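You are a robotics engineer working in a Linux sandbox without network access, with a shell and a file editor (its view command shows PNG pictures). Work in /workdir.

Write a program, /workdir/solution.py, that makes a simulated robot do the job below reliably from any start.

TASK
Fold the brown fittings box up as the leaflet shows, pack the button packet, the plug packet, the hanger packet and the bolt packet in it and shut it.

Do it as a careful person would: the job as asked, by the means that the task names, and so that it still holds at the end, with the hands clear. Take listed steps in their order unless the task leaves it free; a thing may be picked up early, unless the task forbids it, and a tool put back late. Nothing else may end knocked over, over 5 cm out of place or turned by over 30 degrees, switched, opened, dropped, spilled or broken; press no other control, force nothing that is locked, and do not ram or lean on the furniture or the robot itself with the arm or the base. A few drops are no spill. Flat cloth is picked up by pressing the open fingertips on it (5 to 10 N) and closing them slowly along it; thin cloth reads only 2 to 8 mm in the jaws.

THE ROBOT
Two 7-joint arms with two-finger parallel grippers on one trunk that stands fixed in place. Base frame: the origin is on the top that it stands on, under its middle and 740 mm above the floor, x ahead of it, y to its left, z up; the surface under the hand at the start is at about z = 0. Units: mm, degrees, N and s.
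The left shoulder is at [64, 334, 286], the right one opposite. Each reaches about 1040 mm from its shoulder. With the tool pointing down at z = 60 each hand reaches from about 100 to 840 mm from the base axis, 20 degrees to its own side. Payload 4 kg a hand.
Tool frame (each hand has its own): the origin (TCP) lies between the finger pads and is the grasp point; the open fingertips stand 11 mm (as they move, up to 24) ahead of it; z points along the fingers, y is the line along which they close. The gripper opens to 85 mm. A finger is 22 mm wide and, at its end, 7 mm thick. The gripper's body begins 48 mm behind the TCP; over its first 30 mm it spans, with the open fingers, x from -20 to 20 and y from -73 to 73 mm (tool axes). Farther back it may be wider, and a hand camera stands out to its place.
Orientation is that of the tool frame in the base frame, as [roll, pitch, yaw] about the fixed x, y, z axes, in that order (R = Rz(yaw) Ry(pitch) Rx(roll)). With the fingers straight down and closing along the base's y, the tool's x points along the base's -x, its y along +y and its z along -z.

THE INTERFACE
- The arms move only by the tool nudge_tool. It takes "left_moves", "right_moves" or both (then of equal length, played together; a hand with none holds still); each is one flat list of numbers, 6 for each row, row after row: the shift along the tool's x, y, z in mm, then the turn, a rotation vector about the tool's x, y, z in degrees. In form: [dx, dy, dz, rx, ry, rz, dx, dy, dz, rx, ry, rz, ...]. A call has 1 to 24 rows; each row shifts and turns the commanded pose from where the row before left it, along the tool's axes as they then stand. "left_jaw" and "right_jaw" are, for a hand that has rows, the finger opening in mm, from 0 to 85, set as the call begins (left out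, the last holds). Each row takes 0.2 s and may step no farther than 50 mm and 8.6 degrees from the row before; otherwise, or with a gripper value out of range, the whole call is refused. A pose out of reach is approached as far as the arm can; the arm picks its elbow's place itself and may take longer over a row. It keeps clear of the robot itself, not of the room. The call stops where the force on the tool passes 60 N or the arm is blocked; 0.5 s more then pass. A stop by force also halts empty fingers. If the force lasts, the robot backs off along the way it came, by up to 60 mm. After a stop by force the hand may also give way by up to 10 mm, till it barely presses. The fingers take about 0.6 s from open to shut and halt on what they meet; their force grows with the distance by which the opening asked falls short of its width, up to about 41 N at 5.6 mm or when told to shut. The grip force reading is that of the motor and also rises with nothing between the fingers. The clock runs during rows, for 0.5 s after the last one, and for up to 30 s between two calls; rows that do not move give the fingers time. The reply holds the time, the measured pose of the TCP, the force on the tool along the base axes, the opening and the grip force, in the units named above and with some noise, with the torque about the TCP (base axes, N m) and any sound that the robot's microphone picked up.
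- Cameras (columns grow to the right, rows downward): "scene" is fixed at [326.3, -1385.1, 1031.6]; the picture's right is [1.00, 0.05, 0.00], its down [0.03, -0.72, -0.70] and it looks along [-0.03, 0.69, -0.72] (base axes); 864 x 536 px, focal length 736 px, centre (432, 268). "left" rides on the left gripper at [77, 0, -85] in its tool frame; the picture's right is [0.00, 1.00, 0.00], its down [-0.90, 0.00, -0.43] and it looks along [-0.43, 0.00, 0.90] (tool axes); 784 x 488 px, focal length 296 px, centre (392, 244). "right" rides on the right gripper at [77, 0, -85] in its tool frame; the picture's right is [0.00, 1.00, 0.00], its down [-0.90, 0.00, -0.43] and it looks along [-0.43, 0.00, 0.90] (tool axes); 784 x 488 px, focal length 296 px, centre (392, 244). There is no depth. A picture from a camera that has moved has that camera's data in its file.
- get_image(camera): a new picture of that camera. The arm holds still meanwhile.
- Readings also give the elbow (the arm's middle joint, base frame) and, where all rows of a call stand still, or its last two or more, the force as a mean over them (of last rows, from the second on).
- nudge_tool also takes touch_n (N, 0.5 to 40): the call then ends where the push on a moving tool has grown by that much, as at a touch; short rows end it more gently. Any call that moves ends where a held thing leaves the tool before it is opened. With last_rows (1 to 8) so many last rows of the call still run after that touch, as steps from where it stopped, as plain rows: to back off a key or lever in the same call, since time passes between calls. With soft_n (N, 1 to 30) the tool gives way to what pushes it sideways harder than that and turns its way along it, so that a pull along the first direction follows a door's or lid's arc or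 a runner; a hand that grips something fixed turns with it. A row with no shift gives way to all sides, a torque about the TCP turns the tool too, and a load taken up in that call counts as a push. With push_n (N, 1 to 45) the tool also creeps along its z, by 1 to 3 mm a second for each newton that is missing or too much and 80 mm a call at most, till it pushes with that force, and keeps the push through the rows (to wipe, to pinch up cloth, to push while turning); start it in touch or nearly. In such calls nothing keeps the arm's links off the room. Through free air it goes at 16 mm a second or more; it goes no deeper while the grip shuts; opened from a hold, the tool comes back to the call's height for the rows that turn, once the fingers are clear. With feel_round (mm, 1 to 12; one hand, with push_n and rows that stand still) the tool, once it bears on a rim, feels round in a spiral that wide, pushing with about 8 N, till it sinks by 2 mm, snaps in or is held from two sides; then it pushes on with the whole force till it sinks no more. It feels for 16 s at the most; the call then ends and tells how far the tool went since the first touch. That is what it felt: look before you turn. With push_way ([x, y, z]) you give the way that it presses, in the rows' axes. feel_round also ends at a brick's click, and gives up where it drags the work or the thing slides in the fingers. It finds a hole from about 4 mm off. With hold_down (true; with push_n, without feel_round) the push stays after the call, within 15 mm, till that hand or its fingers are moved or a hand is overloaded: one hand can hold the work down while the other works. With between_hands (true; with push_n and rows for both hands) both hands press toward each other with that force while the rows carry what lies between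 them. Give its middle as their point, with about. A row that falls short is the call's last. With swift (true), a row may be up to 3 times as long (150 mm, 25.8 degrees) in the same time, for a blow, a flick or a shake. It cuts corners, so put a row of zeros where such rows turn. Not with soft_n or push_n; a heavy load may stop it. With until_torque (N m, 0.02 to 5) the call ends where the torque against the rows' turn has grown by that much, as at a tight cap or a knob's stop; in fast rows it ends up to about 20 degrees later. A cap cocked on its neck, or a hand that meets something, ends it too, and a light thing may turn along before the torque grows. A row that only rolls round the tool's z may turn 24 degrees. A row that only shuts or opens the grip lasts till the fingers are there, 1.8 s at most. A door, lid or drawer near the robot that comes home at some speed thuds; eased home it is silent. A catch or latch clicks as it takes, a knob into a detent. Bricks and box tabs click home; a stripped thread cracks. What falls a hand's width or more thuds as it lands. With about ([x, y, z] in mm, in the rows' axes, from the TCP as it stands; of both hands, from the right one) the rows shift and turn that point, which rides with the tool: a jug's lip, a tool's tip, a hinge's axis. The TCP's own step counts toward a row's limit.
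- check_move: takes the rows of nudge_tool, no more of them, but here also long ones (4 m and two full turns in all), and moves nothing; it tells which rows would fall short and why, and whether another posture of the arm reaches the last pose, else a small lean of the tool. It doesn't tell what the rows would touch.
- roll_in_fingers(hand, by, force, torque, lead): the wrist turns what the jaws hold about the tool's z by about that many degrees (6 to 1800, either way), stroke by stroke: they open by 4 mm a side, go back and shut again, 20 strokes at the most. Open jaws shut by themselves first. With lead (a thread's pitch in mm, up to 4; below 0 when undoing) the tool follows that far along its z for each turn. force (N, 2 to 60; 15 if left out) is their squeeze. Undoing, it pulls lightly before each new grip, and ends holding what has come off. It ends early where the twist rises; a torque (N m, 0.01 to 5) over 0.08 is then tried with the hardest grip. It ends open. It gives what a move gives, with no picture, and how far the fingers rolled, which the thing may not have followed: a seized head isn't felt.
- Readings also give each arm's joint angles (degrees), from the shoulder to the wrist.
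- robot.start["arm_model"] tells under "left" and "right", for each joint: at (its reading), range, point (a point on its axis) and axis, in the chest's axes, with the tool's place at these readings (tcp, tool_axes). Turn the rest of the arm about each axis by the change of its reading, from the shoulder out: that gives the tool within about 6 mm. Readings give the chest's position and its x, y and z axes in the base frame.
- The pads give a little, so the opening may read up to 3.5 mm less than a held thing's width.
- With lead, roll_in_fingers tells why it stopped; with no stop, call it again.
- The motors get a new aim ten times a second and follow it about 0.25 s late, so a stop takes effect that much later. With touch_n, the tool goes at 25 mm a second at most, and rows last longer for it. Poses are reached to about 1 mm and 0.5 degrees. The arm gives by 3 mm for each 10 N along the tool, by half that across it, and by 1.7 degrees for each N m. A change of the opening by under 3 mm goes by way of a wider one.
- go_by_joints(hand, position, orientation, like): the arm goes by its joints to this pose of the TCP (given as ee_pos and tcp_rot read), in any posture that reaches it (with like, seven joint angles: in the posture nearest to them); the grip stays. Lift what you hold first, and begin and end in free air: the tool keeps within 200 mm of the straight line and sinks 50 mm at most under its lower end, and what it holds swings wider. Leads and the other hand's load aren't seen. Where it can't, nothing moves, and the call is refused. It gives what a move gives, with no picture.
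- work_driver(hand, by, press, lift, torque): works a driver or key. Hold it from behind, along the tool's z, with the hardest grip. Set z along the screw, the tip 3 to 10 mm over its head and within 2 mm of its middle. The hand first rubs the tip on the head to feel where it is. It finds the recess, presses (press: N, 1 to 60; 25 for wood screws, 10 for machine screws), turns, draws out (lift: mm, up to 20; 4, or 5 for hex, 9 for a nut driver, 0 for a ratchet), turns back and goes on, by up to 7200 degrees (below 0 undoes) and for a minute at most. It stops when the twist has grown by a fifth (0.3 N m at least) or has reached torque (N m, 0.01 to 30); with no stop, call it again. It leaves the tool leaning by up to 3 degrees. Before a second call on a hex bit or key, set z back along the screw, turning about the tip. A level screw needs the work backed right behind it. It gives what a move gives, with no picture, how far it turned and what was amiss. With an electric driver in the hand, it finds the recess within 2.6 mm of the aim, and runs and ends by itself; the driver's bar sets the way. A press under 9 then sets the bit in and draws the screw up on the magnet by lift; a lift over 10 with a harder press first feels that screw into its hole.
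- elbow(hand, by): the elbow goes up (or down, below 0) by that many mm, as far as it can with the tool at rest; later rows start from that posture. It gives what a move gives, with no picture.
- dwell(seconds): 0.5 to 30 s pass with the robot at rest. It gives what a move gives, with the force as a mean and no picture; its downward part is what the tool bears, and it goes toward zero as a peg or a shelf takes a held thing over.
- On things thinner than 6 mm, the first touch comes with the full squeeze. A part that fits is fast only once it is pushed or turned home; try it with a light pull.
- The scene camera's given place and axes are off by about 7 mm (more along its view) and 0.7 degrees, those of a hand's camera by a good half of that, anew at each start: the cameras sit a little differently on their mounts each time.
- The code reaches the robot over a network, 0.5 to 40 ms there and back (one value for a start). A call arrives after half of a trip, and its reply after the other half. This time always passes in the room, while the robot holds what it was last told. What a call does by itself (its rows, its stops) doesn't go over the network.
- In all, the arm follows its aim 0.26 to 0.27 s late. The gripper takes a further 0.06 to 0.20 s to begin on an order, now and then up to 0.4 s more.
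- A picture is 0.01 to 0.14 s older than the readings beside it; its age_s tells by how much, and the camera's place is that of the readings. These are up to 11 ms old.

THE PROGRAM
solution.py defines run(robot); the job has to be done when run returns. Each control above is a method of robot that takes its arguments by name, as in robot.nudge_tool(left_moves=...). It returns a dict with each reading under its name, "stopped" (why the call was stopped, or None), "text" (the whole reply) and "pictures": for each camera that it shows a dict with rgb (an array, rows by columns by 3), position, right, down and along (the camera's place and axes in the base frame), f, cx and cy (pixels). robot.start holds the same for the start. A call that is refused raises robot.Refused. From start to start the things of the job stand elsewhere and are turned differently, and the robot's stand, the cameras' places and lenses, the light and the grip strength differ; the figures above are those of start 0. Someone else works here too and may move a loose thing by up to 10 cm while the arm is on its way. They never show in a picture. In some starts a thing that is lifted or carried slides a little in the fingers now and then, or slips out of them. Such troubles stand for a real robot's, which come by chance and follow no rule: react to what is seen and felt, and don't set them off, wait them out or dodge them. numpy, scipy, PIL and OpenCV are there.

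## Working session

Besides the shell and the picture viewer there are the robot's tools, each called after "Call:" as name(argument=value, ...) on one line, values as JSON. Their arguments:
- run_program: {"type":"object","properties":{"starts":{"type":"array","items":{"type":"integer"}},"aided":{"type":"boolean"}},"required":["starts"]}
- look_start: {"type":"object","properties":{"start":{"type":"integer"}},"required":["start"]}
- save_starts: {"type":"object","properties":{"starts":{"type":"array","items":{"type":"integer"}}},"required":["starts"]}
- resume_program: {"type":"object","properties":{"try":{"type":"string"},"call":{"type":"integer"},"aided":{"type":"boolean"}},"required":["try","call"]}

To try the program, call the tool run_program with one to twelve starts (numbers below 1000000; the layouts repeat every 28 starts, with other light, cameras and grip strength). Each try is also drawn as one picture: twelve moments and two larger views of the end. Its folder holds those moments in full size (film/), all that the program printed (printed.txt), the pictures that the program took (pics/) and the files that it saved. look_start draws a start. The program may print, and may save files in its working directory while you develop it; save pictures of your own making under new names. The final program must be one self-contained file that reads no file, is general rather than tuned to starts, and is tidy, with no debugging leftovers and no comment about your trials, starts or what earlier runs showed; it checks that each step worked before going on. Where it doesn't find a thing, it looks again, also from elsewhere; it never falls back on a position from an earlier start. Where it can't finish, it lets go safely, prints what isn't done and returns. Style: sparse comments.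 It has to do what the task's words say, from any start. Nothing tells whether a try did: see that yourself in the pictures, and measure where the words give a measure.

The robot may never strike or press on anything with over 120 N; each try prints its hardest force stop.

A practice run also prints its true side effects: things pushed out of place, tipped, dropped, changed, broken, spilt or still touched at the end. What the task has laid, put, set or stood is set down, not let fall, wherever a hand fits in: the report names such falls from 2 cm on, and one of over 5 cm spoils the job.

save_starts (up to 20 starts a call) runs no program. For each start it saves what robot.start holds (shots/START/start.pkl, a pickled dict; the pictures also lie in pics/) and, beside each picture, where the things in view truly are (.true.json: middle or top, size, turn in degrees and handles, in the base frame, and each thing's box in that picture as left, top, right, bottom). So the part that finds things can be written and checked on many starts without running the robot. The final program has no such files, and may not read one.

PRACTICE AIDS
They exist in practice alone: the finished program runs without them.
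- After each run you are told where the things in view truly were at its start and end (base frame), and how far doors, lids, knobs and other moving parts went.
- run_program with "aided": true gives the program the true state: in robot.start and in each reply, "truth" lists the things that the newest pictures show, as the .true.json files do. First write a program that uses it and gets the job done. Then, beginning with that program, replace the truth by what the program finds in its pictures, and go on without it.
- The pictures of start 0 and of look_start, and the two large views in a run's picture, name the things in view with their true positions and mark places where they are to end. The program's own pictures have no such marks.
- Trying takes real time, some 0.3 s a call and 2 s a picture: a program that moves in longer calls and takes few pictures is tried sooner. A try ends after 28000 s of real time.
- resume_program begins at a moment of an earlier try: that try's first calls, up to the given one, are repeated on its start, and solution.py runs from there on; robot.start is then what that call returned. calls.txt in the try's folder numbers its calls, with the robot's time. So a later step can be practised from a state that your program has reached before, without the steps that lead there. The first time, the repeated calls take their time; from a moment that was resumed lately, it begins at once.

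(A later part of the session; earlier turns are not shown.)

```bash
cd /workdir && wc -l src/*.py && cat src/g_job.py
```

```text
  249 src/a_geom.py
  128 src/b_box.py
  289 src/c_vision.py
  244 src/d_arms.py
  464 src/e_ways.py
  222 src/f_plan.py
  518 src/g_job.py
 2114 total
# ---------------------------------------------------------------- the job

Grasp = namedtuple("Grasp", "score hand key jaw width poses")


class Job:
    def __init__(self, robot):
        self.rig = Rig(robot)
        self.arms = {hand: Arm(self.rig, hand) for hand in HANDS}
        self.done, self.packets, self.owners, self.holding = frozenset(), {}, {}, {}
        self.room = self.place = self.planner = None
        self.barred, self.tried_spots, self.misses = set(), [], Counter()

    @property
    def shape(self):
        return shape_after(self.done)

    # -------- looking

    def survey(self):
        """Looks all round from above the furniture, and finds the table, the leaflet, the blank and the packets."""
        spots, views = {}, [View(*item, self.rig.mounts) for item in self.rig.reply["pictures"].items()]
        for hand, arm in self.arms.items():
            T, foot = arm.measured(), SHOULDER[hand] * (1, 1, 0)
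            out = vec(min(T[0, 3], 310), T[1, 3], 0) - foot
            spots[hand] = foot + unit(out) * np.clip(norm(out), 250, 450) + Z * 420, atan(out[1], out[0])
            arm.move(raised(T, 350 - T[2, 3]), pose(spots[hand][0], T[:3, :3]), step=45)
        for rolls in ((-135, -45, 45, 135), (165, 90, 0, -90)):
            for roll in rolls:
                for hand, arm in self.arms.items():
                    arm.jump(pointing(*spots[hand], roll=roll))
                views += self.rig.look(*HANDS)
            views += self.rig.look("scene")
            table_score, table = find_table(views)
            leaflet_score, leaflet, table = find_leaflet(views, table)
            note("room", table_score, table, leaflet_score, leaflet)
            if table_score > 0.1 and leaflet_score > 0.45:
                break
        else:
            raise Failed("the table and the leaflet weren't both found")
        self.room = Room(table, leaflet)
        for camera in CAMERAS:
            self.rig.mounts.white[camera] = table_white([view for view in views if view.camera == camera], self.room)
        fit = self.find_box(views[3:])
        self.rig.mounts.offsets, self.rig.mounts.certainty = fit.offsets, fit.certainty
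        for name in PACKETS:
            self.find_packet(name, views[3:])
        self.planner = Planner(self.room, self.place)

    def lookouts(self, *spots):
        """Views of these spots from one side after another."""
        for toward, spot in product((0, 90, 270, 180, 45, 315), spots):
            tip = vec(spot[0] + 110 * cos(toward), spot[1] + 110 * sin(toward), 220)
            options = [(self.room.margin(hand, T[None], [np.eye(4)], 85)[0], hand, T) for hand in HANDS
                       for T in (pointing(tip, toward, lean) for lean in (0, 15, -15))]
            margin, hand, T = max(options, key=lambda option: min(option[0], 30))
            if margin > 10:
                self.travel(self.arms[hand], T)
                yield self.rig.look(hand, "scene")

    def find_box(self, views):
        """Finds the box wherever it is now."""
        spots = [self.room.table if self.place is None else self.place]
        for more in chain([[]], self.lookouts(*spots)):
            views = views + more
            guesses = [self.place, find_card(views, self.shape, self.room)[1]]
            fits = [fit_card(views, self.shape, guess, (25, 12, 6, 3)) for guess in guesses if guess is not None]
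            fit = max(fits, key=lambda fit: fit.share - 0.25 * self.turned_round(fit), default=None)
            note("find_box", [(f.place, f.doubt, f.share) for f in fits], fit=fit)
            if fit and fit.share > 0.4 and fit.doubt < 1.5:
                self.place = fit.place
                return fit
        raise Failed("the box wasn't found")

    def turned_round(self, fit):
        return self.place is not None and abs(wrap(fit.place[2] - self.place[2])) > 70

    def check_box(self, *cameras):
        """Corrects the box's place, which must be about right."""
        views = self.rig.look(*cameras)
        fit = fit_card(views, self.shape, self.place, (12, 6, 3))
        note("check_box", fit.place - self.place, fit=fit, job=self, views=views)
        change = norm((fit.place - self.place) * (1, 1, 3))
        if change > 14 or fit.share < 0.14 + change / 50:
            raise Failed("the box isn't where it was")
        self.place = fit.place
        return views

    def find_packet(self, name, views, *spots):
        spots += (*(sighting.place for sighting in self.packets.values()), self.place)
        for more in chain([views], self.lookouts(*spots)):
            sighting = min((find_packet(view, name, self.room) for view in more), key=lambda found: found.error)
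            note("packet", name, sighting)
            if sighting.error < 6:
                self.packets[name] = sighting
                return
        raise Failed(f"the {name} packet wasn't found")

    def take_stock(self):
        """Finds everything anew. A packet that lies in the box where no hand can grip it counts as packed."""
        self.find_box(self.rig.look(*CAMERAS))
        views = self.rig.look(*CAMERAS)
        for name in list(self.packets):
            self.find_packet(name, views, self.packets[name].place)
            if self.in_box(self.packets[name]) and not any(self.any_grasp(name, hand).hand for hand in HANDS):
                del self.packets[name]

    # -------- getting about

    def routes(self, arm, T):
        """Routes to T. With a packet, those come first that keep it low and over free table."""
        other, into_box = self.arms[OTHER[arm.hand]], inv(planar((0, 0, 0) if self.place is None else self.place))
        ends = vec(arm.measured()[:3, 3], T[:3, 3])

        def gap(posture):
            height = (posture.centres[..., 2] - posture.radii).min(-1) - 62
            return np.min([height, self.room.gap(posture), posture.gap(other.posture()),
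                           self.shape.gap(apply(into_box, posture.centres), posture.radii)], 0)

        def loaded_gap(measure, wanted, ceiling, posture):
            spots = posture.T[:, :3, 3]
            wanted = np.minimum(wanted, (measure(ends) + norm(spots[:, None] - ends, axis=2) / 6).min(1) - 10)
            return np.min([gap(posture), ENOUGH + measure(spots) - wanted, ENOUGH + ceiling - spots[:, 2]], 0)

        if not arm.loaded():
            return arm.routes(T, gap)
        limits = [(self.room.clearing, *limit) for limit in ((100, 190), (75, 230), (50, 300))]
        limits.append((self.room.on_table, 40, np.inf))
        return chain(*(arm.routes(T, partial(loaded_gap, *limit)) for limit in limits))

    def travel(self, arm, T, make_room=True):
        if norm(difference(arm.aim, T)) < 0.5:
            return
        other = self.arms[OTHER[arm.hand]]
        make_room = make_room and other.hand not in self.holding
        if Posture(arm.hand, T, 85 * make_room).gap(other.posture()) > (10 if make_room else -5):
            for refused in range(5):
                route = next(islice(self.routes(arm, T), refused, None), None)
                if route is None:
                    break
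                with suppress(Refused):
                    for via in route:
                        arm.jump(via)
                    return
                note("refused", arm.hand, len(route), arm.reading("joint angles"), Posture(arm.hand, via).joints, other.reading("joint angles"))
        if not make_room:
            raise NoWay(f"the {arm.hand} arm found no way")
        self.rest(other, [arm.measured(), T])
        self.travel(arm, T, False)

    def rest(self, arm, poses):
        """Takes an arm as far as the room allows from the other's way through these poses."""
        hand, joints = arm.hand, Posture(OTHER[arm.hand], np.array(poses)).joints
        passing = forward(OTHER[hand], np.linspace(joints[:-1], joints[1:], 2 + 8 // len(poses)).reshape(-1, 7))
        spots = [*product(range(-60, 161, 10), (270, 370), (120, -100)), *product(range(-150, 1, 10), [185], [165])]
        rests = np.array([pose(SHOULDER[hand]) @ turn(Z, azimuth * MIRROR[hand]) @ pointing((far, 0, high))
                          for azimuth, far, high in spots])
        apart = Posture(hand, rests[:, None], 85).gap(Posture(OTHER[hand], passing[None], 85)).min(1)
        scores = np.minimum(apart, 130) - 0.02 * norm(rests[:, :3, 3] - arm.measured()[:3, 3], axis=1)
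        scores[self.room.margin(hand, rests, [np.eye(4)], 85) < 12] = -np.inf
        while scores.max() > -np.inf:
            T = rests[scores.argmax()]
            with suppress(NoWay):
                return self.travel(arm, T, False)
            scores[norm((rests - T)[:, :2, 3], axis=1) < 170] = -np.inf

    def keep_apart(self, arm, poses, least=50):
        other = self.arms[OTHER[arm.hand]]
        if Posture(arm.hand, np.array(poses), 85).gap(other.posture()).min() < least:
            self.rest(other, [arm.measured(), *poses])

    def hover(self, arm, frame, way):
        T, narrow = frame @ way.poses[0], min(arm.jaw, way.jaw)
        arm.grip(narrow if self.room.gap(Posture(arm.hand, T, narrow)) > 0 else way.jaw)
        self.travel(arm, T)
        arm.frame = frame
        arm.settle(way.jaw)

    def approach(self, arm, way):
        """Brings a hand to where a way begins, checking the box's place from there."""
        self.hover(arm, planar(self.place), way)
        self.check_box(arm.hand, *self.holding, "scene")
        arm.frame = planar(self.place)
        arm.move(way.poses[0])

    def take_hold(self, arm, hold):
        self.approach(arm, hold)
        self.holding[arm.hand] = hold
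        hold.perform(arm)

    def release(self, arm):
        self.keep_apart(arm, [raised(arm.measured(), 100)], 5)
        self.holding.pop(arm.hand).release(arm)

    def let_go(self):
        """Takes both hands up and off the work."""
        for arm in 2 * sorted(self.arms.values(), key=lambda arm: arm.hand in self.holding):
            with suppress(Failed):
                arm.frame = np.eye(4)
                if arm.loaded():
                    arm.move(raised(arm.aim, 20 - arm.height()), step=5, touch_n=3)
                if arm.jaw < arm.width() - 1:
                    arm.grip(min(arm.width() + 16, 85))
                if arm.height() < HOVER + 15:
                    arm.move(raised(arm.aim, HOVER + 30 - arm.height()), step=10)
        self.holding.clear()

    # -------- moving the box

    def carry(self, move):
        arm, grasp = self.arms[move.hand], move.grasp
        self.keep_apart(arm, [planar(self.place) @ grasp.poses[0], *planar(move.path) @ grasp.poses[1]])
        self.take_hold(arm, grasp)
        path = self.planner.path(self.done, self.place, move)
        turned = np.cumsum(np.abs(np.diff(path[:, 2]))) // 30
        for part in np.unique(turned):
            places = path[1:][turned == part]
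            arm.move(*inv(arm.frame) @ planar(places) @ grasp.poses[1])
            self.place, arm.frame = places[-1], planar(places[-1])
            note("  carried", self.place, arm.reading("joint angles"), arm=arm)
            grasp.check(arm)
            arm.raise_elbow()
        self.release(arm)

    def drag(self, move):
        """Draws the flat blank along under the fingertips, which slip on it by about a third."""
        for _ in range(14):
            path = self.planner.path(self.done, self.place, move) * (1, 1, 0)
            if norm(path[-1] - path[0]) < 6:
                return
            shift = next(end - path[0] for k, end in reversed(list(enumerate(path))) if k == 1 or (
                norm(end - path[0]) < 130 and segment_distance(path[:k], path[0], end).max() < 6))
            frames = planar(self.place + np.outer((-0.24, 0.5, 1.24), shift))
            margin, hand, press = max(
                ((self.room.margin(hand, frames, press.poses, 0).min(), hand, press)
                 for press, hand in product(DRAGS, HANDS)), key=lambda it: min(it[0], 25) - it[2].lean / 8)
            if margin <= 0:
                raise Failed("no hand can reach to drag the blank")
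            arm = self.arms[hand]
            self.keep_apart(arm, frames @ press.poses[1])
            self.hover(arm, frames[0], press)
            press.drag(arm, 1.48 * shift @ frames[0, :3, :3])
            self.place = self.place + shift
            note("dragged", hand, press.lean, shift, self.place)
            self.find_box(self.rig.look(hand, "scene"))

    # -------- the packets

    def packet_grasp(self, name, hand, offsets, skews, rolls):
        place, size = self.packets[name][1:]
        others = [apply(planar(other.place), outline(block(other.size, 0)[[0, 2, 6, 4], :2], 6)[0] + Z * other.size[2])
                  for key, other in self.packets.items() if key != name]
        tree, best = cKDTree(np.vstack(others + [-Z * 1000])), Grasp(0, *[None] * 5)
        for offset, skew, roll, spare in product(offsets, skews, rolls, (26, 12)):
            length, width = size[1::-1] if roll % 180 else size[:2]
            jaw, key = min(width + spare, 85), (name, hand, skew, roll)
            merit = AMPLE - abs(skew) / 10 - (26 - jaw + width) / 3 - 45 * abs(offset)
            if merit <= best.score:
                continue
            tip = turn(Z, roll)[:3, 0] * offset * length + Z * max(6, 3 + 11 * abs(sin(skew)))
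            T = pointing(tip, roll, skew, jaw=width)
            posture, poses = Posture(hand, planar(place) @ T, jaw), [raised(T, HOVER), T]
            near = min((tree.query(posture.centres)[0] - posture.radii).min(),
                       self.shape.gap(apply(inv(planar(self.place)), posture.centres), posture.radii))
            score = min(self.room.margin(hand, planar([place]), poses, jaw)[0], 3 * (near + 3), merit)
            best = max(best, Grasp(score / 4 ** self.misses[key], hand, key, jaw, width, poses), key=lambda it: it.score)
        return best

    def packing_grasp(self, name, hand=None):
        return self.packet_grasp(name, hand or self.owners[name], (0,), (0,), (0, 180))

    def any_grasp(self, name, hand=None):
        return self.packet_grasp(name, hand or self.owners[name], (0, 0.25, -0.25),
                                 (0, 14, -14, 28, -28, 42, -42), (0, 180, 90, 270))

    def ease(self, name, hand):
        room = self.any_grasp(name, hand).score + min(self.packing_grasp(name, hand).score, 10)
        return room / 4 ** self.misses[name, hand]

    def share_out(self):
        """Decides which hand sees to which packet: all to one hand if that is about as easy."""
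        ease = {hand: {name: self.ease(name, hand) for name in self.packets} for hand in HANDS}
        main = max(HANDS, key=lambda hand: sum(ease[hand].values()))
        self.owners = {name: main if ease[main][name] > ease[OTHER[main]][name] / 2 else OTHER[main]
                       for name in self.packets}
        self.done = self.done.union(PACKING) - {("pack", hand) for hand in self.owners.values()}

    def aim_at_packet(self, name, choose):
        """Hovers over a packet till it is seen to lie where the hand will close."""
        for _ in range(4):
            grasp, expected = choose(name), self.packets[name]
            if not grasp.hand:
                raise Failed(f"there is no room to grip the {name} packet")
            arm = self.arms[grasp.hand]
            self.keep_apart(arm, planar(expected.place) @ np.array(grasp.poses))
            try:
                self.hover(arm, planar(expected.place), grasp)
            except NoWay:
                self.misses.update([grasp.key, (name, arm.hand)])
                raise
            self.find_packet(name, self.rig.look(arm.hand), expected.place)
            off = self.packets[name].place - expected.place
            off[2] = wrap(2 * off[2]) / 2
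            if norm(off) < 9 and norm(arm.measured()[:3, 3] - (arm.frame @ grasp.poses[0])[:3, 3]) < 9:
                arm.frame = planar(expected.place + off)
                return arm, grasp
        raise Failed(f"the {name} packet wasn't seen clearly")

    def shift_packet(self, name, arm, grasp, target, into_box=False):
        """Picks a packet up and sets it down with its frame at target."""
        def held():
            return arm.jaw == 0 and abs(arm.width() - grasp.width) < 8

        def set_down():
            with suppress(Failed):
                arm.land(grasp.poses[1])
            note("  put", name, arm=arm)
            if not held():
                raise Failed(f"the {name} packet slipped")
            if (arm.here() - grasp.poses[1])[2, 3] > 24:
                arm.move(grasp.poses[0])
                raise Failed(f"something was in the {name} packet's way")
            arm.grip(min(grasp.width + 10, 85))
            arm.move(raised(arm.here(), 40), grasp.poses[0])

        origin = arm.frame
        self.misses[grasp.key] += 0.5
        arm.move(raised(grasp.poses[1], 70))
        arm.lower(grasp.poses[1])
        if arm.force()[2] > 3.5:
            raise Failed(f"a finger came down on the {name} packet")
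        arm.grip(0)
        note("  picked", name, grasp.key[2:], arm=arm)
        if not held():
            raise Failed(f"the {name} packet isn't between the fingers")
        self.misses.clear()
        try:
            arm.move(grasp.poses[0], step=20)
            self.travel(arm, target @ grasp.poses[0])
            if into_box and held():
                target = inv(planar(self.place)) @ target
                self.check_box(arm.hand, "scene")
                target = planar(self.place) @ target
            arm.frame = target
            arm.move(grasp.poses[0])
            set_down()
        except Failed:
            if held():
                self.travel(arm, origin @ grasp.poses[0])
                arm.frame = origin
                set_down()
            raise
        self.packets[name] = self.packets[name]._replace(place=place_of(target))

    def swept_gap(self, actions):
        """Gives a function for the distance of points from the table area that the actions need."""
        free, corner, cell = np.ones((500, 560), np.uint8), vec(-1000, -1400), 5
        for done, place, action in actions:
            points, places = shape_after(done).shadow, [place]
            if isinstance(action, Move):
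                places += list(action.path)
            else:
                points = np.vstack([points, step_for(action).trodden])
            for spots in apply(planar(places), points):
                cv2.fillConvexPoly(free, cv2.convexHull(np.int32((spots[:, 1::-1] - corner[::-1]) / cell + 0.5)), 0)
        distance = ndimage.distance_transform_edt(free) * cell
        return lambda points: distance[tuple(np.int32((points[:, :2] - corner) / cell + 0.5).T)]

    def free_spot(self, name, grasp, actions):
        """A place for a packet, out of the way of as many of the actions as can be, and how many those are."""
        places = vec(*product(range(-400, 900, 20), range(-1000, 1001, 20), range(0, 360, 60)))
        places = places[(self.room.on_table(places) > 60) & (self.room.furniture_gap(places * (1, 1, 0)) > 60)]
        poses = grasp.poses + [pointing(Z * z) for z in (6, HOVER)]
        taken = self.tried_spots + [other.place for key, other in self.packets.items() if key != name]
        apart = [norm((places - spot)[:, :2], axis=1) - 75 for spot in taken]
        room = np.min([self.room.margin(grasp.hand, planar(places), poses, 85), *apart], 0)
        far = norm((places - self.packets[name].place)[:, :2], axis=1)
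        for count in range(len(actions), 0, -1):
            scores = np.minimum(room, self.swept_gap(actions[:count])(places) - 55)
            if scores.max() > 12:
                return count, places[np.where(scores > 12, np.minimum(scores, 35) - 0.04 * far, -np.inf).argmax()]
        return 0, None

    def park(self, name, actions):
        grasps = [self.any_grasp(name, hand) for hand in (self.owners[name], OTHER[self.owners[name]])]
        hand = max(grasps, key=lambda grasp: grasp.score > 0 and (
            self.free_spot(name, grasp, actions)[0] / 2 ** self.misses[name, grasp.hand])).hand
        arm, grasp = self.aim_at_packet(name, partial(self.any_grasp, hand=hand))
        count, place = self.free_spot(name, grasp, actions)
        if not count:
            raise Failed(f"there is no free spot for the {name} packet")
        note("park", name, hand, grasp.score, place, grasp.score, len(actions) - count)
        self.keep_apart(arm, planar(place) @ np.array(grasp.poses))
        self.tried_spots.append(place)
        self.shift_packet(name, arm, grasp, planar(place))
        self.tried_spots.pop()

    def in_box(self, sighting):
        corners = apply(inv(planar(self.place)) @ planar(sighting.place), block(sighting.size, 0))
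        return (np.abs(corners[:, :2]) < (SIDE_X + 5, END_Y + 2)).all()

    def in_the_way(self, actions):
        """The packets which the first action comes near and which can't stay where they are."""
        first, later = self.swept_gap(actions[:1]), self.swept_gap(actions)
        waiting = []
        for name, (_, place, size) in self.packets.items():
            corners = apply(planar(place), block(size, 0))
            soon = first(corners).min() < 70 or actions[0][2] == ("pack", self.owners[name])
            if soon and (later(corners).min() < 18 or self.packing_grasp(name).score < 5):
                waiting.append(name)
        return waiting

    def pack(self, hand):
        while names := [name for name in self.packets if self.owners[name] == hand]:
            name = max(names, key=lambda name: self.packing_grasp(name).score)
            arm, grasp = self.aim_at_packet(name, self.packing_grasp)
            slots = raised(planar(self.place) @ planar([(*SLOTS[name], yaw) for yaw in (0, 180)]), CARD)
            slot = slots[self.room.margin(arm.hand, slots, grasp.poses, 48).argmax()]
            self.keep_apart(arm, slot @ np.array(grasp.poses))
            self.shift_packet(name, arm, grasp, slot, into_box=True)
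            del self.packets[name]

    def check_packed(self):
        views = next(self.lookouts(self.place))
        for name in PACKETS:
            self.find_packet(name, views)
            if self.in_box(self.packets[name]):
                del self.packets[name]
        if self.packets:
            raise Failed("not all packets are in the box")

    # -------- the steps

    def fold(self, name, hand, way, hold):
        arm, other = self.arms[hand], self.arms[OTHER[hand]]
        if name == "lid" and "lid crease" not in self.done:
            self.check_packed()
        note("  with", hand, getattr(getattr(way, "pad", 0), "skew", ""), "hold", hold.lean, hold.poses[1][:2, 3], "at", self.place)
        self.keep_apart(other, planar(self.place) @ np.array(hold.poses))
        self.take_hold(other, hold)
        self.approach(arm, way)
        if name == "lid":
            self.done |= {"lid crease"}
            way.perform(arm, other, hold)
        elif name == "back":
            way.lift(arm, other)
        else:
            way.perform(arm)
        self.release(other)
        if name not in ("front", "back"):
            self.check_folded(name, self.rig.look(hand, "scene"))

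    def check_folded(self, name, views):
        vacated = sprung_lids() if name == "lid" else [points_on(name, self.shape.poses)]
        if any(shows_card(views, points, shape_after(self.done | {name}), planar(self.place)) for points in vacated):
            raise Failed("the panel didn't stay folded")
        if name == "lid":
            sightings = [find_packet(view, packet, self.room) for view in views for packet in PACKETS]
            note("  shut", [sighting.error for sighting in sightings])
            if sum(sighting.error < 6 and self.in_box(sighting) for sighting in sightings) > 1:
                raise Failed("the box is still open")

    def advance(self):
        """Plans the rest of the job and does the first thing in that plan."""
        self.share_out()
        choices = {name: best_options(self.room, name, planar([self.place]), 1, self.barred)[1][0]
                   for name in next_steps(self.done)}
        actions = self.planner.plan(self.done, self.place, [name for name in choices if choices[name]])
        action, waiting = actions[0][2], self.in_the_way(actions)
        if waiting:
            return self.park(max(waiting, key=lambda name: self.any_grasp(name).score), actions)
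        note("==", action if not isinstance(action, Move) else (action.hand, action.target), job=self)
        try:
            if isinstance(action, Move):
                (self.carry if action.grasp else self.drag)(action)
                self.barred.clear()
            elif action in PACKING:
                self.pack(action[1])
            else:
                self.fold(action, *choices[action])
                self.done |= {action}
        except Failed as failure:
            self.planner.discourage(action, self.place)
            if isinstance(failure, NoWay) and not isinstance(action, Move):
                self.barred.add(choices[action])
            raise

    def finish(self):
        self.survey()
        lost, failures = False, 0
        for _ in range(100):
            try:
                if lost:
                    self.take_stock()
                lost = False
                self.advance()
            except Failed as failure:
                note("FAILED", failure, trace=True)
                lost, failures = True, failures + 1
                if failures > 24:
                    raise
                print(f"Trying again: {failure}")
                self.let_go()
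            if not next_steps(self.done):
                return
        raise Failed("the job took too many steps")


def run(robot):
    job = Job(robot)
    note("start", job=job)
    try:
        job.finish()
    except Failed as failure:
        left = [name for name in sum(PHASES, []) if name not in job.done]
        print(f"Not finished: {failure}. Steps not done: {left}")
    finally:
        job.let_go()
```

```bash
cd /workdir && cat src/e_ways.py
```

```text
# ---------------------------------------------------------------- ways of doing each step
# A way has a jaw opening, the box frame poses that it needs room for (the first one in free air)
# and a perform method. A way of holding the box also has a release method, and a reach beyond which
# the arm is too soft for it.

HOVER = 105
AMPLE = 22
STIFFNESS = vec(1.5, 1.5, 2.5)
SLOTS = {"button": (-37, 35), "plug": (38, 35), "hanger": (-36, -25), "bolt": (40, -25)}


class Pad:
    """Tool poses by where the outer finger's inner tip corner is: how far out from a line, how high."""

    def __init__(self, origin, out, flip, skew=0):
        self.origin, self.out, self.flip, self.skew = origin, out, flip, skew

    def at(self, far, high, jaw=40, lean=8):
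        z, y = -self.out * sin(lean) - Z * cos(lean), Z * sin(lean) - self.out * cos(lean)
        corner = self.origin + self.out * far + Z * (high + 11 * abs(sin(self.skew)))
        return turn(self.out, self.skew, corner) @ tool(corner + y * jaw / 2 - z * tip_length(jaw), z, y * self.flip)

    def shut(self, far, high, lean=20):
        """The same by the inner edge of the shut fingertips."""
        return self.at(far + 6.5 * cos(lean), high - 6.5 * sin(lean), 0, lean)


def crease_point(name, along):
    panel = PANELS[name]
    return vec(*panel.hinge, 0) + np.abs(np.cross(Z, panel.out)) * along


def touching(point, normal, attitude):
    """Shut fingers in that attitude with their tips against a face at point."""
    return pose(point + normal * (np.abs(normal @ attitude[:3, :2]) @ (11, 6.5))) @ attitude


def pry(arm, out, arc, away, force):
    """Presses a finger on a flat panel's edge, at arc[0], and lifts the panel along the arc by friction.

    Gives how far the edge yielded."""
    for push in (force, force + 2, force + 4):
        floor, depth = arm.land(pose(out * 9) @ arc[0]) - 1.2, 9
        for _ in range(5):
            shift = pose(Z * floor - out * depth)
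            arm.move(shift @ arc[0], step=5)
            missing, yielded = push - arm.force() @ out, (arc[0] - arm.here())[:3, 3] @ out
            note("  pry", floor, depth, yielded, arm=arm)
            if missing < 1.5 or yielded > 13:
                break
            depth += min(missing, 4)
        arm.move(*(shift @ T for T in arc[1:]))
        note("  lifted", arm=arm)
        lifted = arm.force() @ out > 2.5
        arm.move(*away, step=14)
        if lifted:
            return yielded
        if yielded > 13:
            break
    raise Failed("the card's edge slipped off the finger")


class Press:
    """Holds the card down with shut fingers."""
    jaw, reach = 0, 860

    def __init__(self, spot, toward, lean, roll, force):
        self.attitude, self.lean, self.force = pointing((0, 0, 0), toward, lean, roll), lean, force
        down = pose(spot + Z * (np.abs(self.attitude[2, :2]) @ (11, 6.5))) @ self.attitude
        self.poses = [raised(down, HOVER - spot[2]), down]

    @staticmethod
    def corrected(arm, force):
        """The aim that should give this push, straight down."""
        return pose((arm.force() - Z * force) / STIFFNESS) @ inv(arm.frame) @ arm.aim

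    def bear(self, arm, force):
        arm.land(self.poses[1])
        for _ in range(2):
            arm.move(self.corrected(arm, force), step=3, rest=2)
        note("  bear", arm=arm)

    def perform(self, arm):
        self.bear(arm, 14)
        arm.push_way = unit(difference(arm.measured(), arm.aim)[0]).tolist()
        force = min(self.force, float(np.interp(arm.posture().reach, (570, 760, self.reach), (40, 28.5, 20))))
        for _ in range(2):
            T = self.corrected(arm, arm.force()[2])
            arm.move(T, rest=4, push_n=force, push_way=arm.push_way, hold_down=True)
            note("  hold", force, arm=arm)

    @staticmethod
    def lift_off(arm):
        arm.move(rest=3, push_n=2, push_way=arm.push_way)
        note("  eased", arm=arm)
        arm.aim = arm.measured()
        arm.move(raised(arm.here(), 15), rest=1)
        arm.aim = arm.measured()

    def release(self, arm):
        self.lift_off(arm)
        arm.move(self.poses[0])

    def drag(self, arm, shift):
        self.bear(arm, 8)
        arm.move(pose(shift) @ inv(arm.frame) @ arm.aim, step=6)
        note("  drag", arm=arm)
        arm.move(arm.here(), raised(arm.here(), HOVER))


class Pinch:
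    """Holds a standing wall between the fingers."""
    reach = 970

    def __init__(self, name, along, skew, flip):
        self.jaw, self.thickness, inset = (28, 9.6, 3.5) if name == "front" else (56, CARD, 0)
        out = PANELS[name].out
        spot = crease_point(name, along) - out * inset + Z * (26 if name in WINGS else 31)
        upright = Pad(spot, out, flip).at(0, 0, 0, 0)
        down = turn(np.cross(Z, np.abs(np.cross(Z, out))), skew, spot) @ upright
        self.wide = pose(out * (6 if name in SIDES else 0)) @ down
        self.name, self.lean, self.poses = name, abs(skew), [raised(self.wide, HOVER - 31), down]

    def perform(self, arm):
        arm.lower(self.wide)
        arm.move(self.poses[1], step=2, jaw=22)
        arm.grip(0)
        note("  pinch", arm=arm)
        self.check(arm)

    def check(self, arm):
        if not -2.2 < arm.width() - self.thickness < 3:
            raise Failed("the wall isn't between the fingers")

    def release(self, arm):
        arm.grip(min(self.jaw, 40))
        arm.move(raised(inv(arm.frame) @ arm.aim, HOVER - 31))


class Fold:
    """Lifts a flat panel and bends it past upright, so that it springs back to about upright."""
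    jaw = 40

    def __init__(self, name, along, flip, length, angle):
        self.pad, self.length, self.angle = Pad(crease_point(name, along), PANELS[name].out, flip), length, angle
        self.poses = [self.pad.at(length + 9, HOVER), self.pad.at(length + 9, 0), self.against(100),
                      self.against(angle)]

    def against(self, angle):
        radius = 0.71 * self.length
        return self.pad.at(radius * cos(angle) + 1.5 * sin(angle), 1.5 + radius * sin(angle) - 1.5 * cos(angle))

    def perform(self, arm):
        at, L = self.pad.at, self.length
        arc = [at(8 + (L - 8) * cos(a), (L - 4) * sin(a)) for a in (0, 3, *range(8, 51, 7))]
        yielded = pry(arm, self.pad.out, arc, [at(L - 6, 0.6 * L), at(L + 7, 0.35 * L)], 14)
        arm.move(at(L + 6, 4), step=12)
        arm.frame = arm.frame @ pose(-self.pad.out * min(0.8 * yielded, 8))
        arm.move(*(at((L - 3) * cos(a), L * sin(a) - 13) for a in (20, 30, 40, 50)),
                 *map(self.against, np.linspace(70, self.angle, 6)), step=12)
        arm.dwell(6)
        note("  bent", arm=arm)
        bent = arm.force() @ (self.pad.out * sin(self.angle) - Z * cos(self.angle)) > 1.2
        arm.move(*map(self.against, np.linspace(self.angle, 60, 5)), at(25, 75), self.poses[0])
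        if not bent:
            raise Failed("the panel wasn't felt to bend")


class Ear:
    """Sweeps an ear in round its crease, then sets its side upright again."""
    jaw = 0

    def __init__(self, name, toward, lean, roll):
        _, self.sx, self.sy = name
        self.attitude = pointing((0, 0, 0), atan(self.sy * sin(toward), self.sx * cos(toward)), lean, roll)
        # A front ear that stays too far in jams the inner wall; a back ear that stays too far out, the back wall.
        self.angle = 156 if self.sy > 0 else 131
        self.poses = [raised(self.against(-26), HOVER - 12), *map(self.against, (-26, 40, 90, self.angle)),
                      self.beside(122, 35)]

    def against(self, angle):
        radius, z = np.interp(angle, (0, 90), (47, 38)), np.interp(angle, (20, 60, 110), (12, 20, 36))
        along = vec(-self.sx * sin(angle), self.sy * cos(angle), 0)
        normal = vec(self.sx * cos(angle), self.sy * sin(angle), 0)
        crease = vec(self.sx * (SIDE_X + 0.2 * z), self.sy * 78.2, z)
        return touching(crease + along * radius + normal * 2, normal, self.attitude)

    def beside(self, x, z):
        return touching(vec(self.sx * x, self.sy * 50, z), self.sx * X, self.attitude)

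    def perform(self, arm):
        arm.lower(self.against(-26))
        arm.move(*map(self.against, np.linspace(-12, self.angle, 12)))
        arm.dwell(6)
        note("  ear", arm=arm)
        arm.move(*(raised(self.against(a), z) for a, z in ((118, 4), (94, 14), (70, 26), (70, 55))),
                 self.beside(122, 75), self.beside(122, 35))
        arm.move(self.beside(87, 35), touch_n=7)
        arm.dwell(2)
        note("  side", arm=arm)
        arm.move(self.beside(112, 38), self.beside(112, 80), self.poses[0])


class LiftFront:
    """Lifts the front wall by the side edge of the inner wall."""
    jaw = 0

    def __init__(self, sx, roll):
        self.sx, self.roll = sx, roll
        self.poses = [self.at(103, -170, HOVER), self.at(103, -170, 0), self.at(84, -132, 72)]

    def at(self, x, y, z):
        return pointing((self.sx * x, y, z), 90 - 90 * self.sx, 1, self.roll)

    def perform(self, arm):
        arc = [self.at(92.5, -END_Y - 88 * cos(a), 87 * sin(a)) for a in (0, 4, 8, 13, 18, 24, 30, 37, 44, 50, 56)]
        pry(arm, self.sx * X, arc, [self.at(106, -131, 72), self.at(106, -170, 60)], 10)
        arm.move(self.poses[0])


class RollFront:
    """Raises the front wall, rolls the inner wall over the ears and presses its tabs home."""
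    jaw = 44

    def __init__(self, flip, skew):
        self.pad = pad = Pad(np.zeros(3), -Y, flip, skew)
        self.poses = [pad.shut(212, HOVER), pad.shut(212, 12), pad.shut(45, 55), pad.at(160, 42, 55, 38),
                      pad.at(84, 42, 55, 38), pad.at(84, 7, 30, -3), pad.at(77, HOVER, 0, 0)]

    def perform(self, arm):
        at, shut, clicks = self.pad.at, self.pad.shut, arm.rig.clicks
        arm.grip(0)
        arm.lower(shut(212, 12))
        arm.move(shut(175, 12), shut(150, 40), shut(125, 68), shut(100, 80), step=14)
        note("  up", arm=arm)
        over = [(a, np.interp(a, (45, 80), (0, 13))) for a in (0, 20, 40, 60, 75, 90, 105)]
        arm.move(*(shut(END_Y - 27 * sin(a) + 1.5 * cos(a) - ahead * cos(20),
                        54.5 + 27 * cos(a) + 1.5 * sin(a) + ahead * sin(20)) for a, ahead in over), step=3)
        arm.dwell(4)
        note("  over", arm=arm)
        arm.move(shut(60, 80), shut(90, 90), shut(130, 90), shut(190, 90), step=15)
        note("  free", arm=arm)
        arm.grip(55)
        arm.move(at(200, 60, 55, 30), at(185, 42, 55, 34), at(160, 42, 55, 38))
        arm.move(at(83.7, 42, 55, 38), step=12)
        note("  in", arm=arm)
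        for jaw, z, lean in ((48, 42, 30), (44, 42, 20), (44, 42, 10), (40, 40, 3), (37, 24, 0), (33, 8, 0),
                             (25, 7, -2), (17, 7, -3), (12, 7, -3), (0, 7, -3)):
            arm.move(at(83.7, z, max(jaw, 10), lean), jaw=jaw, step=4, swing=3, rest=2)
            note("  roll", jaw, z, arm=arm)
            if norm(arm.force()) > 28:
                raise Failed("the inner wall jammed")
        for _ in range(5):
            if arm.width() > 11.5:
                arm.dwell(3)
                arm.grip(24)
                arm.grip(0)
                note("  pump", arm=arm)
        for _ in range(3):
            self.seat(arm)
            if arm.rig.clicks >= clicks + 2:
                break
        arm.move(self.poses[-1])
        if arm.rig.clicks < 2:
            raise Failed("the tabs didn't click home")

    def seat(self, arm):
        """Strokes the inner wall down between lightly shut fingers, then presses on its top."""
        at = partial(self.pad.at, lean=0)
        arm.grip(25)
        arm.lower(at(91.2, 30, 25))
        arm.grip(7)
        arm.move(at(83.7, 12, 10), step=1, rest=2)
        note("  stroke", arm.rig.clicks, arm=arm)
        arm.move(arm.here(), step=4)
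        arm.grip(25)
        arm.move(at(91.2, 75, 25))
        arm.grip(0)
        arm.move(at(77.5, 62, 0))
        arm.move(at(77.5, 46, 0), step=2, touch_n=24)
        note("  click", arm.rig.clicks, arm=arm)
        arm.move(at(78.7, 75, 0))


class Reach:
    """Stands for the room that a hand needs to put packets in."""
    jaw, lean = 48, 0

    def __init__(self, roll):
        self.poses = [pointing((x, y, z), roll=roll) for (x, y), z in zip(SLOTS.values(), (HOVER, 9, 9, 9))]
        self.poses.append(raised(self.poses[0], 9 - HOVER))


class LiftBack(Pinch):
    """Breaks the back wall's crease, lifting the lid by a wing."""

    def __init__(self, name, skew, flip):
        super().__init__(name, 225, skew, flip)
        self.jaw = 40
        self.poses += [self.lifted(30), self.lifted(56), self.lifted(56) @ pose(-Z * 50)]

    def lifted(self, angle):
        pads = apply(self.poses[1], Z * 14)[0]
        spot = apply(turn(X, angle, vec(0, END_Y, 1.5)), pads + Y * angle / 40)[0]
        return pose(spot - pads) @ turn(X, 0.55 * angle, pads) @ self.poses[1]

    def lift(self, arm, other):
        self.perform(arm)
        level = other.height()
        for angles in np.linspace(3.5, 56, 16).reshape(4, 4):
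            arm.move(*map(self.lifted, angles))
            note("  lift", other.height() - level, arm=arm)
            if other.height() > level + 3:
                arm.move(*map(self.lifted, np.linspace(angles[-1], 0, 8)))
                raise Failed("the back wall caught on an ear")
        arm.dwell(2)
        note("  back", arm=arm)
        self.check(arm)
        arm.grip(30)
        arm.move(self.poses[-1])


class Steady(Press):
    """Bears on the front wall, and from there tucks the flap in."""

    def __init__(self, toward, lean, roll):
        super().__init__(vec(0, -81, RIM - 2), toward, lean, roll, 15)
        self.poses += [self.edge(-125, 76), self.edge(-70, 84), self.edge(-70, 66)]

    def edge(self, y, z):
        return touching(vec(0, y, z - 3), -Y, self.attitude)

    def release(self, arm):
        arm.move(self.edge(-125, HOVER + 20))


class Shut:
    """Raises the back wall and brings the lid down while the other hand tucks the flap in."""
    jaw = 0

    def __init__(self, lean, skew, flip):
        self.at, self.lean = Pad(np.zeros(3), Y, flip, skew).shut, lean
        self.poses = [self.at(335, 140, 30), self.at(335, 14, 30), self.behind(45), self.behind(88), self.over(45),
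                      self.upon(20), self.at(-20, 54, lean)]

    def behind(self, angle):
        return self.at(END_Y + 1.5 + 185 * cos(angle), 1.5 + 185 * sin(angle), 30)

    def over(self, angle):
        return self.at(END_Y + 1.5 - 120 * sin(angle), RIM + 120 * cos(angle), max(30 - angle / 2, self.lean))

    def upon(self, slope, y=10):
        heel = 13 * max(sin(self.lean - slope), 0)
        return self.at(y, 54 + (1.5 + heel + (END_Y - y) * sin(slope)) / cos(slope), self.lean)

    def tuck(self, arm, other, hold, deeper):
        arm.move(*map(self.upon, (40, 32, 25)), step=6)
        note("  25", arm=arm)
        other.move(hold.edge(-115, 86))
        other.move(hold.edge(deeper - 69, 84), step=5)
        note("  tuck", arm=other)
        stages = ((23, -68, 81), (21, -67, 78), (19, -66, 75.5), (17, -65.5, 73), (15, -65, 70.5), (13, -65, 68),
                  (11.5, -65.5, 67), (10, -66, 66))
        arm.rig.play({arm: [arm.frame @ self.upon(slope) for slope, _, _ in stages],
                      other: [other.frame @ hold.edge(y + deeper, z) for _, y, z in stages]})
        note("  10", arm=arm)
        note("  10", arm=other)
        other.move(hold.edge(-125, 90), hold.edge(-125, HOVER))
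        return arm.force()[2] < 12 and not arm.move(*map(self.upon, (7, 4, 2)), step=3, touch_n=12)

    def perform(self, arm, other, hold):
        arm.lower(self.poses[1])
        arm.move(self.at(278, 12, 30), step=6)
        for poses in (map(self.behind, (20, 30, 40, 50)), map(self.behind, (60, 70, 80, 88)),
                      map(self.over, (8, 15, 23, 30, 38, 45))):
            arm.move(*poses, step=20)
            note("  raise", arm=arm)
            if norm(arm.force()) > 15:
                raise Failed("the lid jammed")
        hold.lift_off(other)
        other.move(hold.edge(-125, 76))
        if not any(self.tuck(arm, other, hold, deeper) for deeper in (0, 5, 10)):
            raise Failed("the lid didn't go in")
        arm.move(self.upon(0), step=3)
        note("  0", arm=arm)
        front = raised(self.upon(0, -20), -1.5)
        arm.move(raised(self.upon(0), 9), raised(front, 10), front, step=10)
        arm.dwell(6)
        note("  front", arm=arm)
        arm.move(raised(front, 15), self.over(45))


Step = namedtuple("Step", "options swept trodden")


def presses(spots, rolls=(0, 90, 180, 270), force=40):
    attitudes = [(0, 0, roll) for roll in range(0, 360, 45)] + list(product(range(0, 360, 45), (16, 27, 38), rolls))
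    return [Press(vec(*spot, CARD), *attitude, force) for spot in spots for attitude in attitudes]


def pinches(names, grips):
    return [Pinch(name, along, skew, flip) for name in names for along, skew in grips for flip in (1, -1)]


def phase_shapes(name):
    """The card before and after the phase that this step belongs to."""
    index = next(k for k, phase in enumerate(PHASES) if name in phase)
    return [shape_after(frozenset(sum(PHASES[:k], []))) for k in (index, index + 1)]


def hands_apart(way, hold):
    (a, ra), (b, rb) = ((apply(np.array(w.poses), hand_spheres(w.jaw)[:, :3]), hand_spheres(w.jaw)[:, 3])
                        for w in (way, hold))
    return (norm(a[:, None, :, None] - b[None, :, None], axis=-1) - ra[:, None] - rb).min()


def awkwardness(way, hold):
    """Grows with the holding hand's lean, and with the lever by which prying would turn the card round it."""
    lever = abs(np.cross(way.pad.out, (way.poses[1] - hold.poses[1])[:3, 3])[2]) if isinstance(way, Fold) else 0
    return max(hold.lean - 20, 0) / 5 + max(lever - 45, 0) / 5


@cache
def step_for(name):
    """The pairs of a working and a holding way that can do a step, each with a score, and the room it sweeps."""
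    flips, rolls, skews, lifted = (1, -1), (0, 180), (0, 18, -18), ["base"]
    if name in SIDES:
        ways = [Fold(name, along, flip, 53.3, 138) for along in (0, 25, -25) for flip in flips]
        holds = presses([(-20 * name[1], y) for y in (-20, 20, -48, 48)])
        lifted = [ear for ear in EARS if ear[1] == name[1]]
    elif name in EARS:
        ways = [Ear(name, *attitude, roll) for attitude in ((20, 18), (0, 13), (-25, 13)) for roll in rolls]
        holds = presses([(-20 * name[1], -15 * name[2]), (15 * name[1], -15 * name[2])])
    elif name == "front":
        ways, holds = [LiftFront(sx, roll) for sx in flips for roll in rolls], presses([(0, -45)])
        lifted = ["front", "inner"]
    elif name == "inner":
        ways = [RollFront(flip, skew) for skew in skews for flip in flips]
        holds = pinches(SIDES, ((38, 0), (25, 14), (15, 28)))
    elif name in PACKING:
        around = at_height(rectangle(-125, 125, -120, 330), 0)
        return Step([(AMPLE, Reach(roll), None) for roll in rolls], np.zeros((1, 3)), around)
    elif name == "back":
        ways = [LiftBack(wing, skew, flip) for skew in (14, 0, 28) for wing in WINGS for flip in flips]
        holds, lifted = presses([(0, -15), (0, 20)], force=26), ["back", "lid"]
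    elif name == "lid":
        ways = [Shut(lean, skew, flip) for skew in skews for lean in (8, 30) for flip in flips]
        holds = [Steady(*attitude) for attitude in product((-90, -125, -55), (17, 28), (0, 90, 270))]
    elif name == "flap":
        ways, holds = [Fold(name, 0, flip, 45.5, 116) for flip in flips], presses([(0, 180), (0, 155)])
        lifted = [name]
    else:
        ways = [Fold(name, along, flip, 45.3, 161) for along in (245, 225) for flip in flips]
        holds, lifted = presses([(-15 * name[1], 190), (-25 * name[1], 165)]), [name]
    holds = [hold for hold in holds if all(
        shape.gap(apply(hold.poses[1], hand_spheres(0)[4:, :3]), hand_spheres(0)[4:, 3]) > 3
        for shape in phase_shapes(name))]
    options = [(min(3 * (hands_apart(way, hold) - 2), AMPLE - awkwardness(way, hold)), way, hold)
               for way in ways for hold in holds]
    tips = np.vstack([apply(T, hand_spheres(way.jaw)[:4, :3]) for way in ways for T in way.poses])
    return Step(sorted((option for option in options if option[0] > 6), key=lambda option: -option[0]),
                hull(np.vstack([PANELS[panel].corners for panel in lifted])), tips[tips[:, 2] < 50])
```

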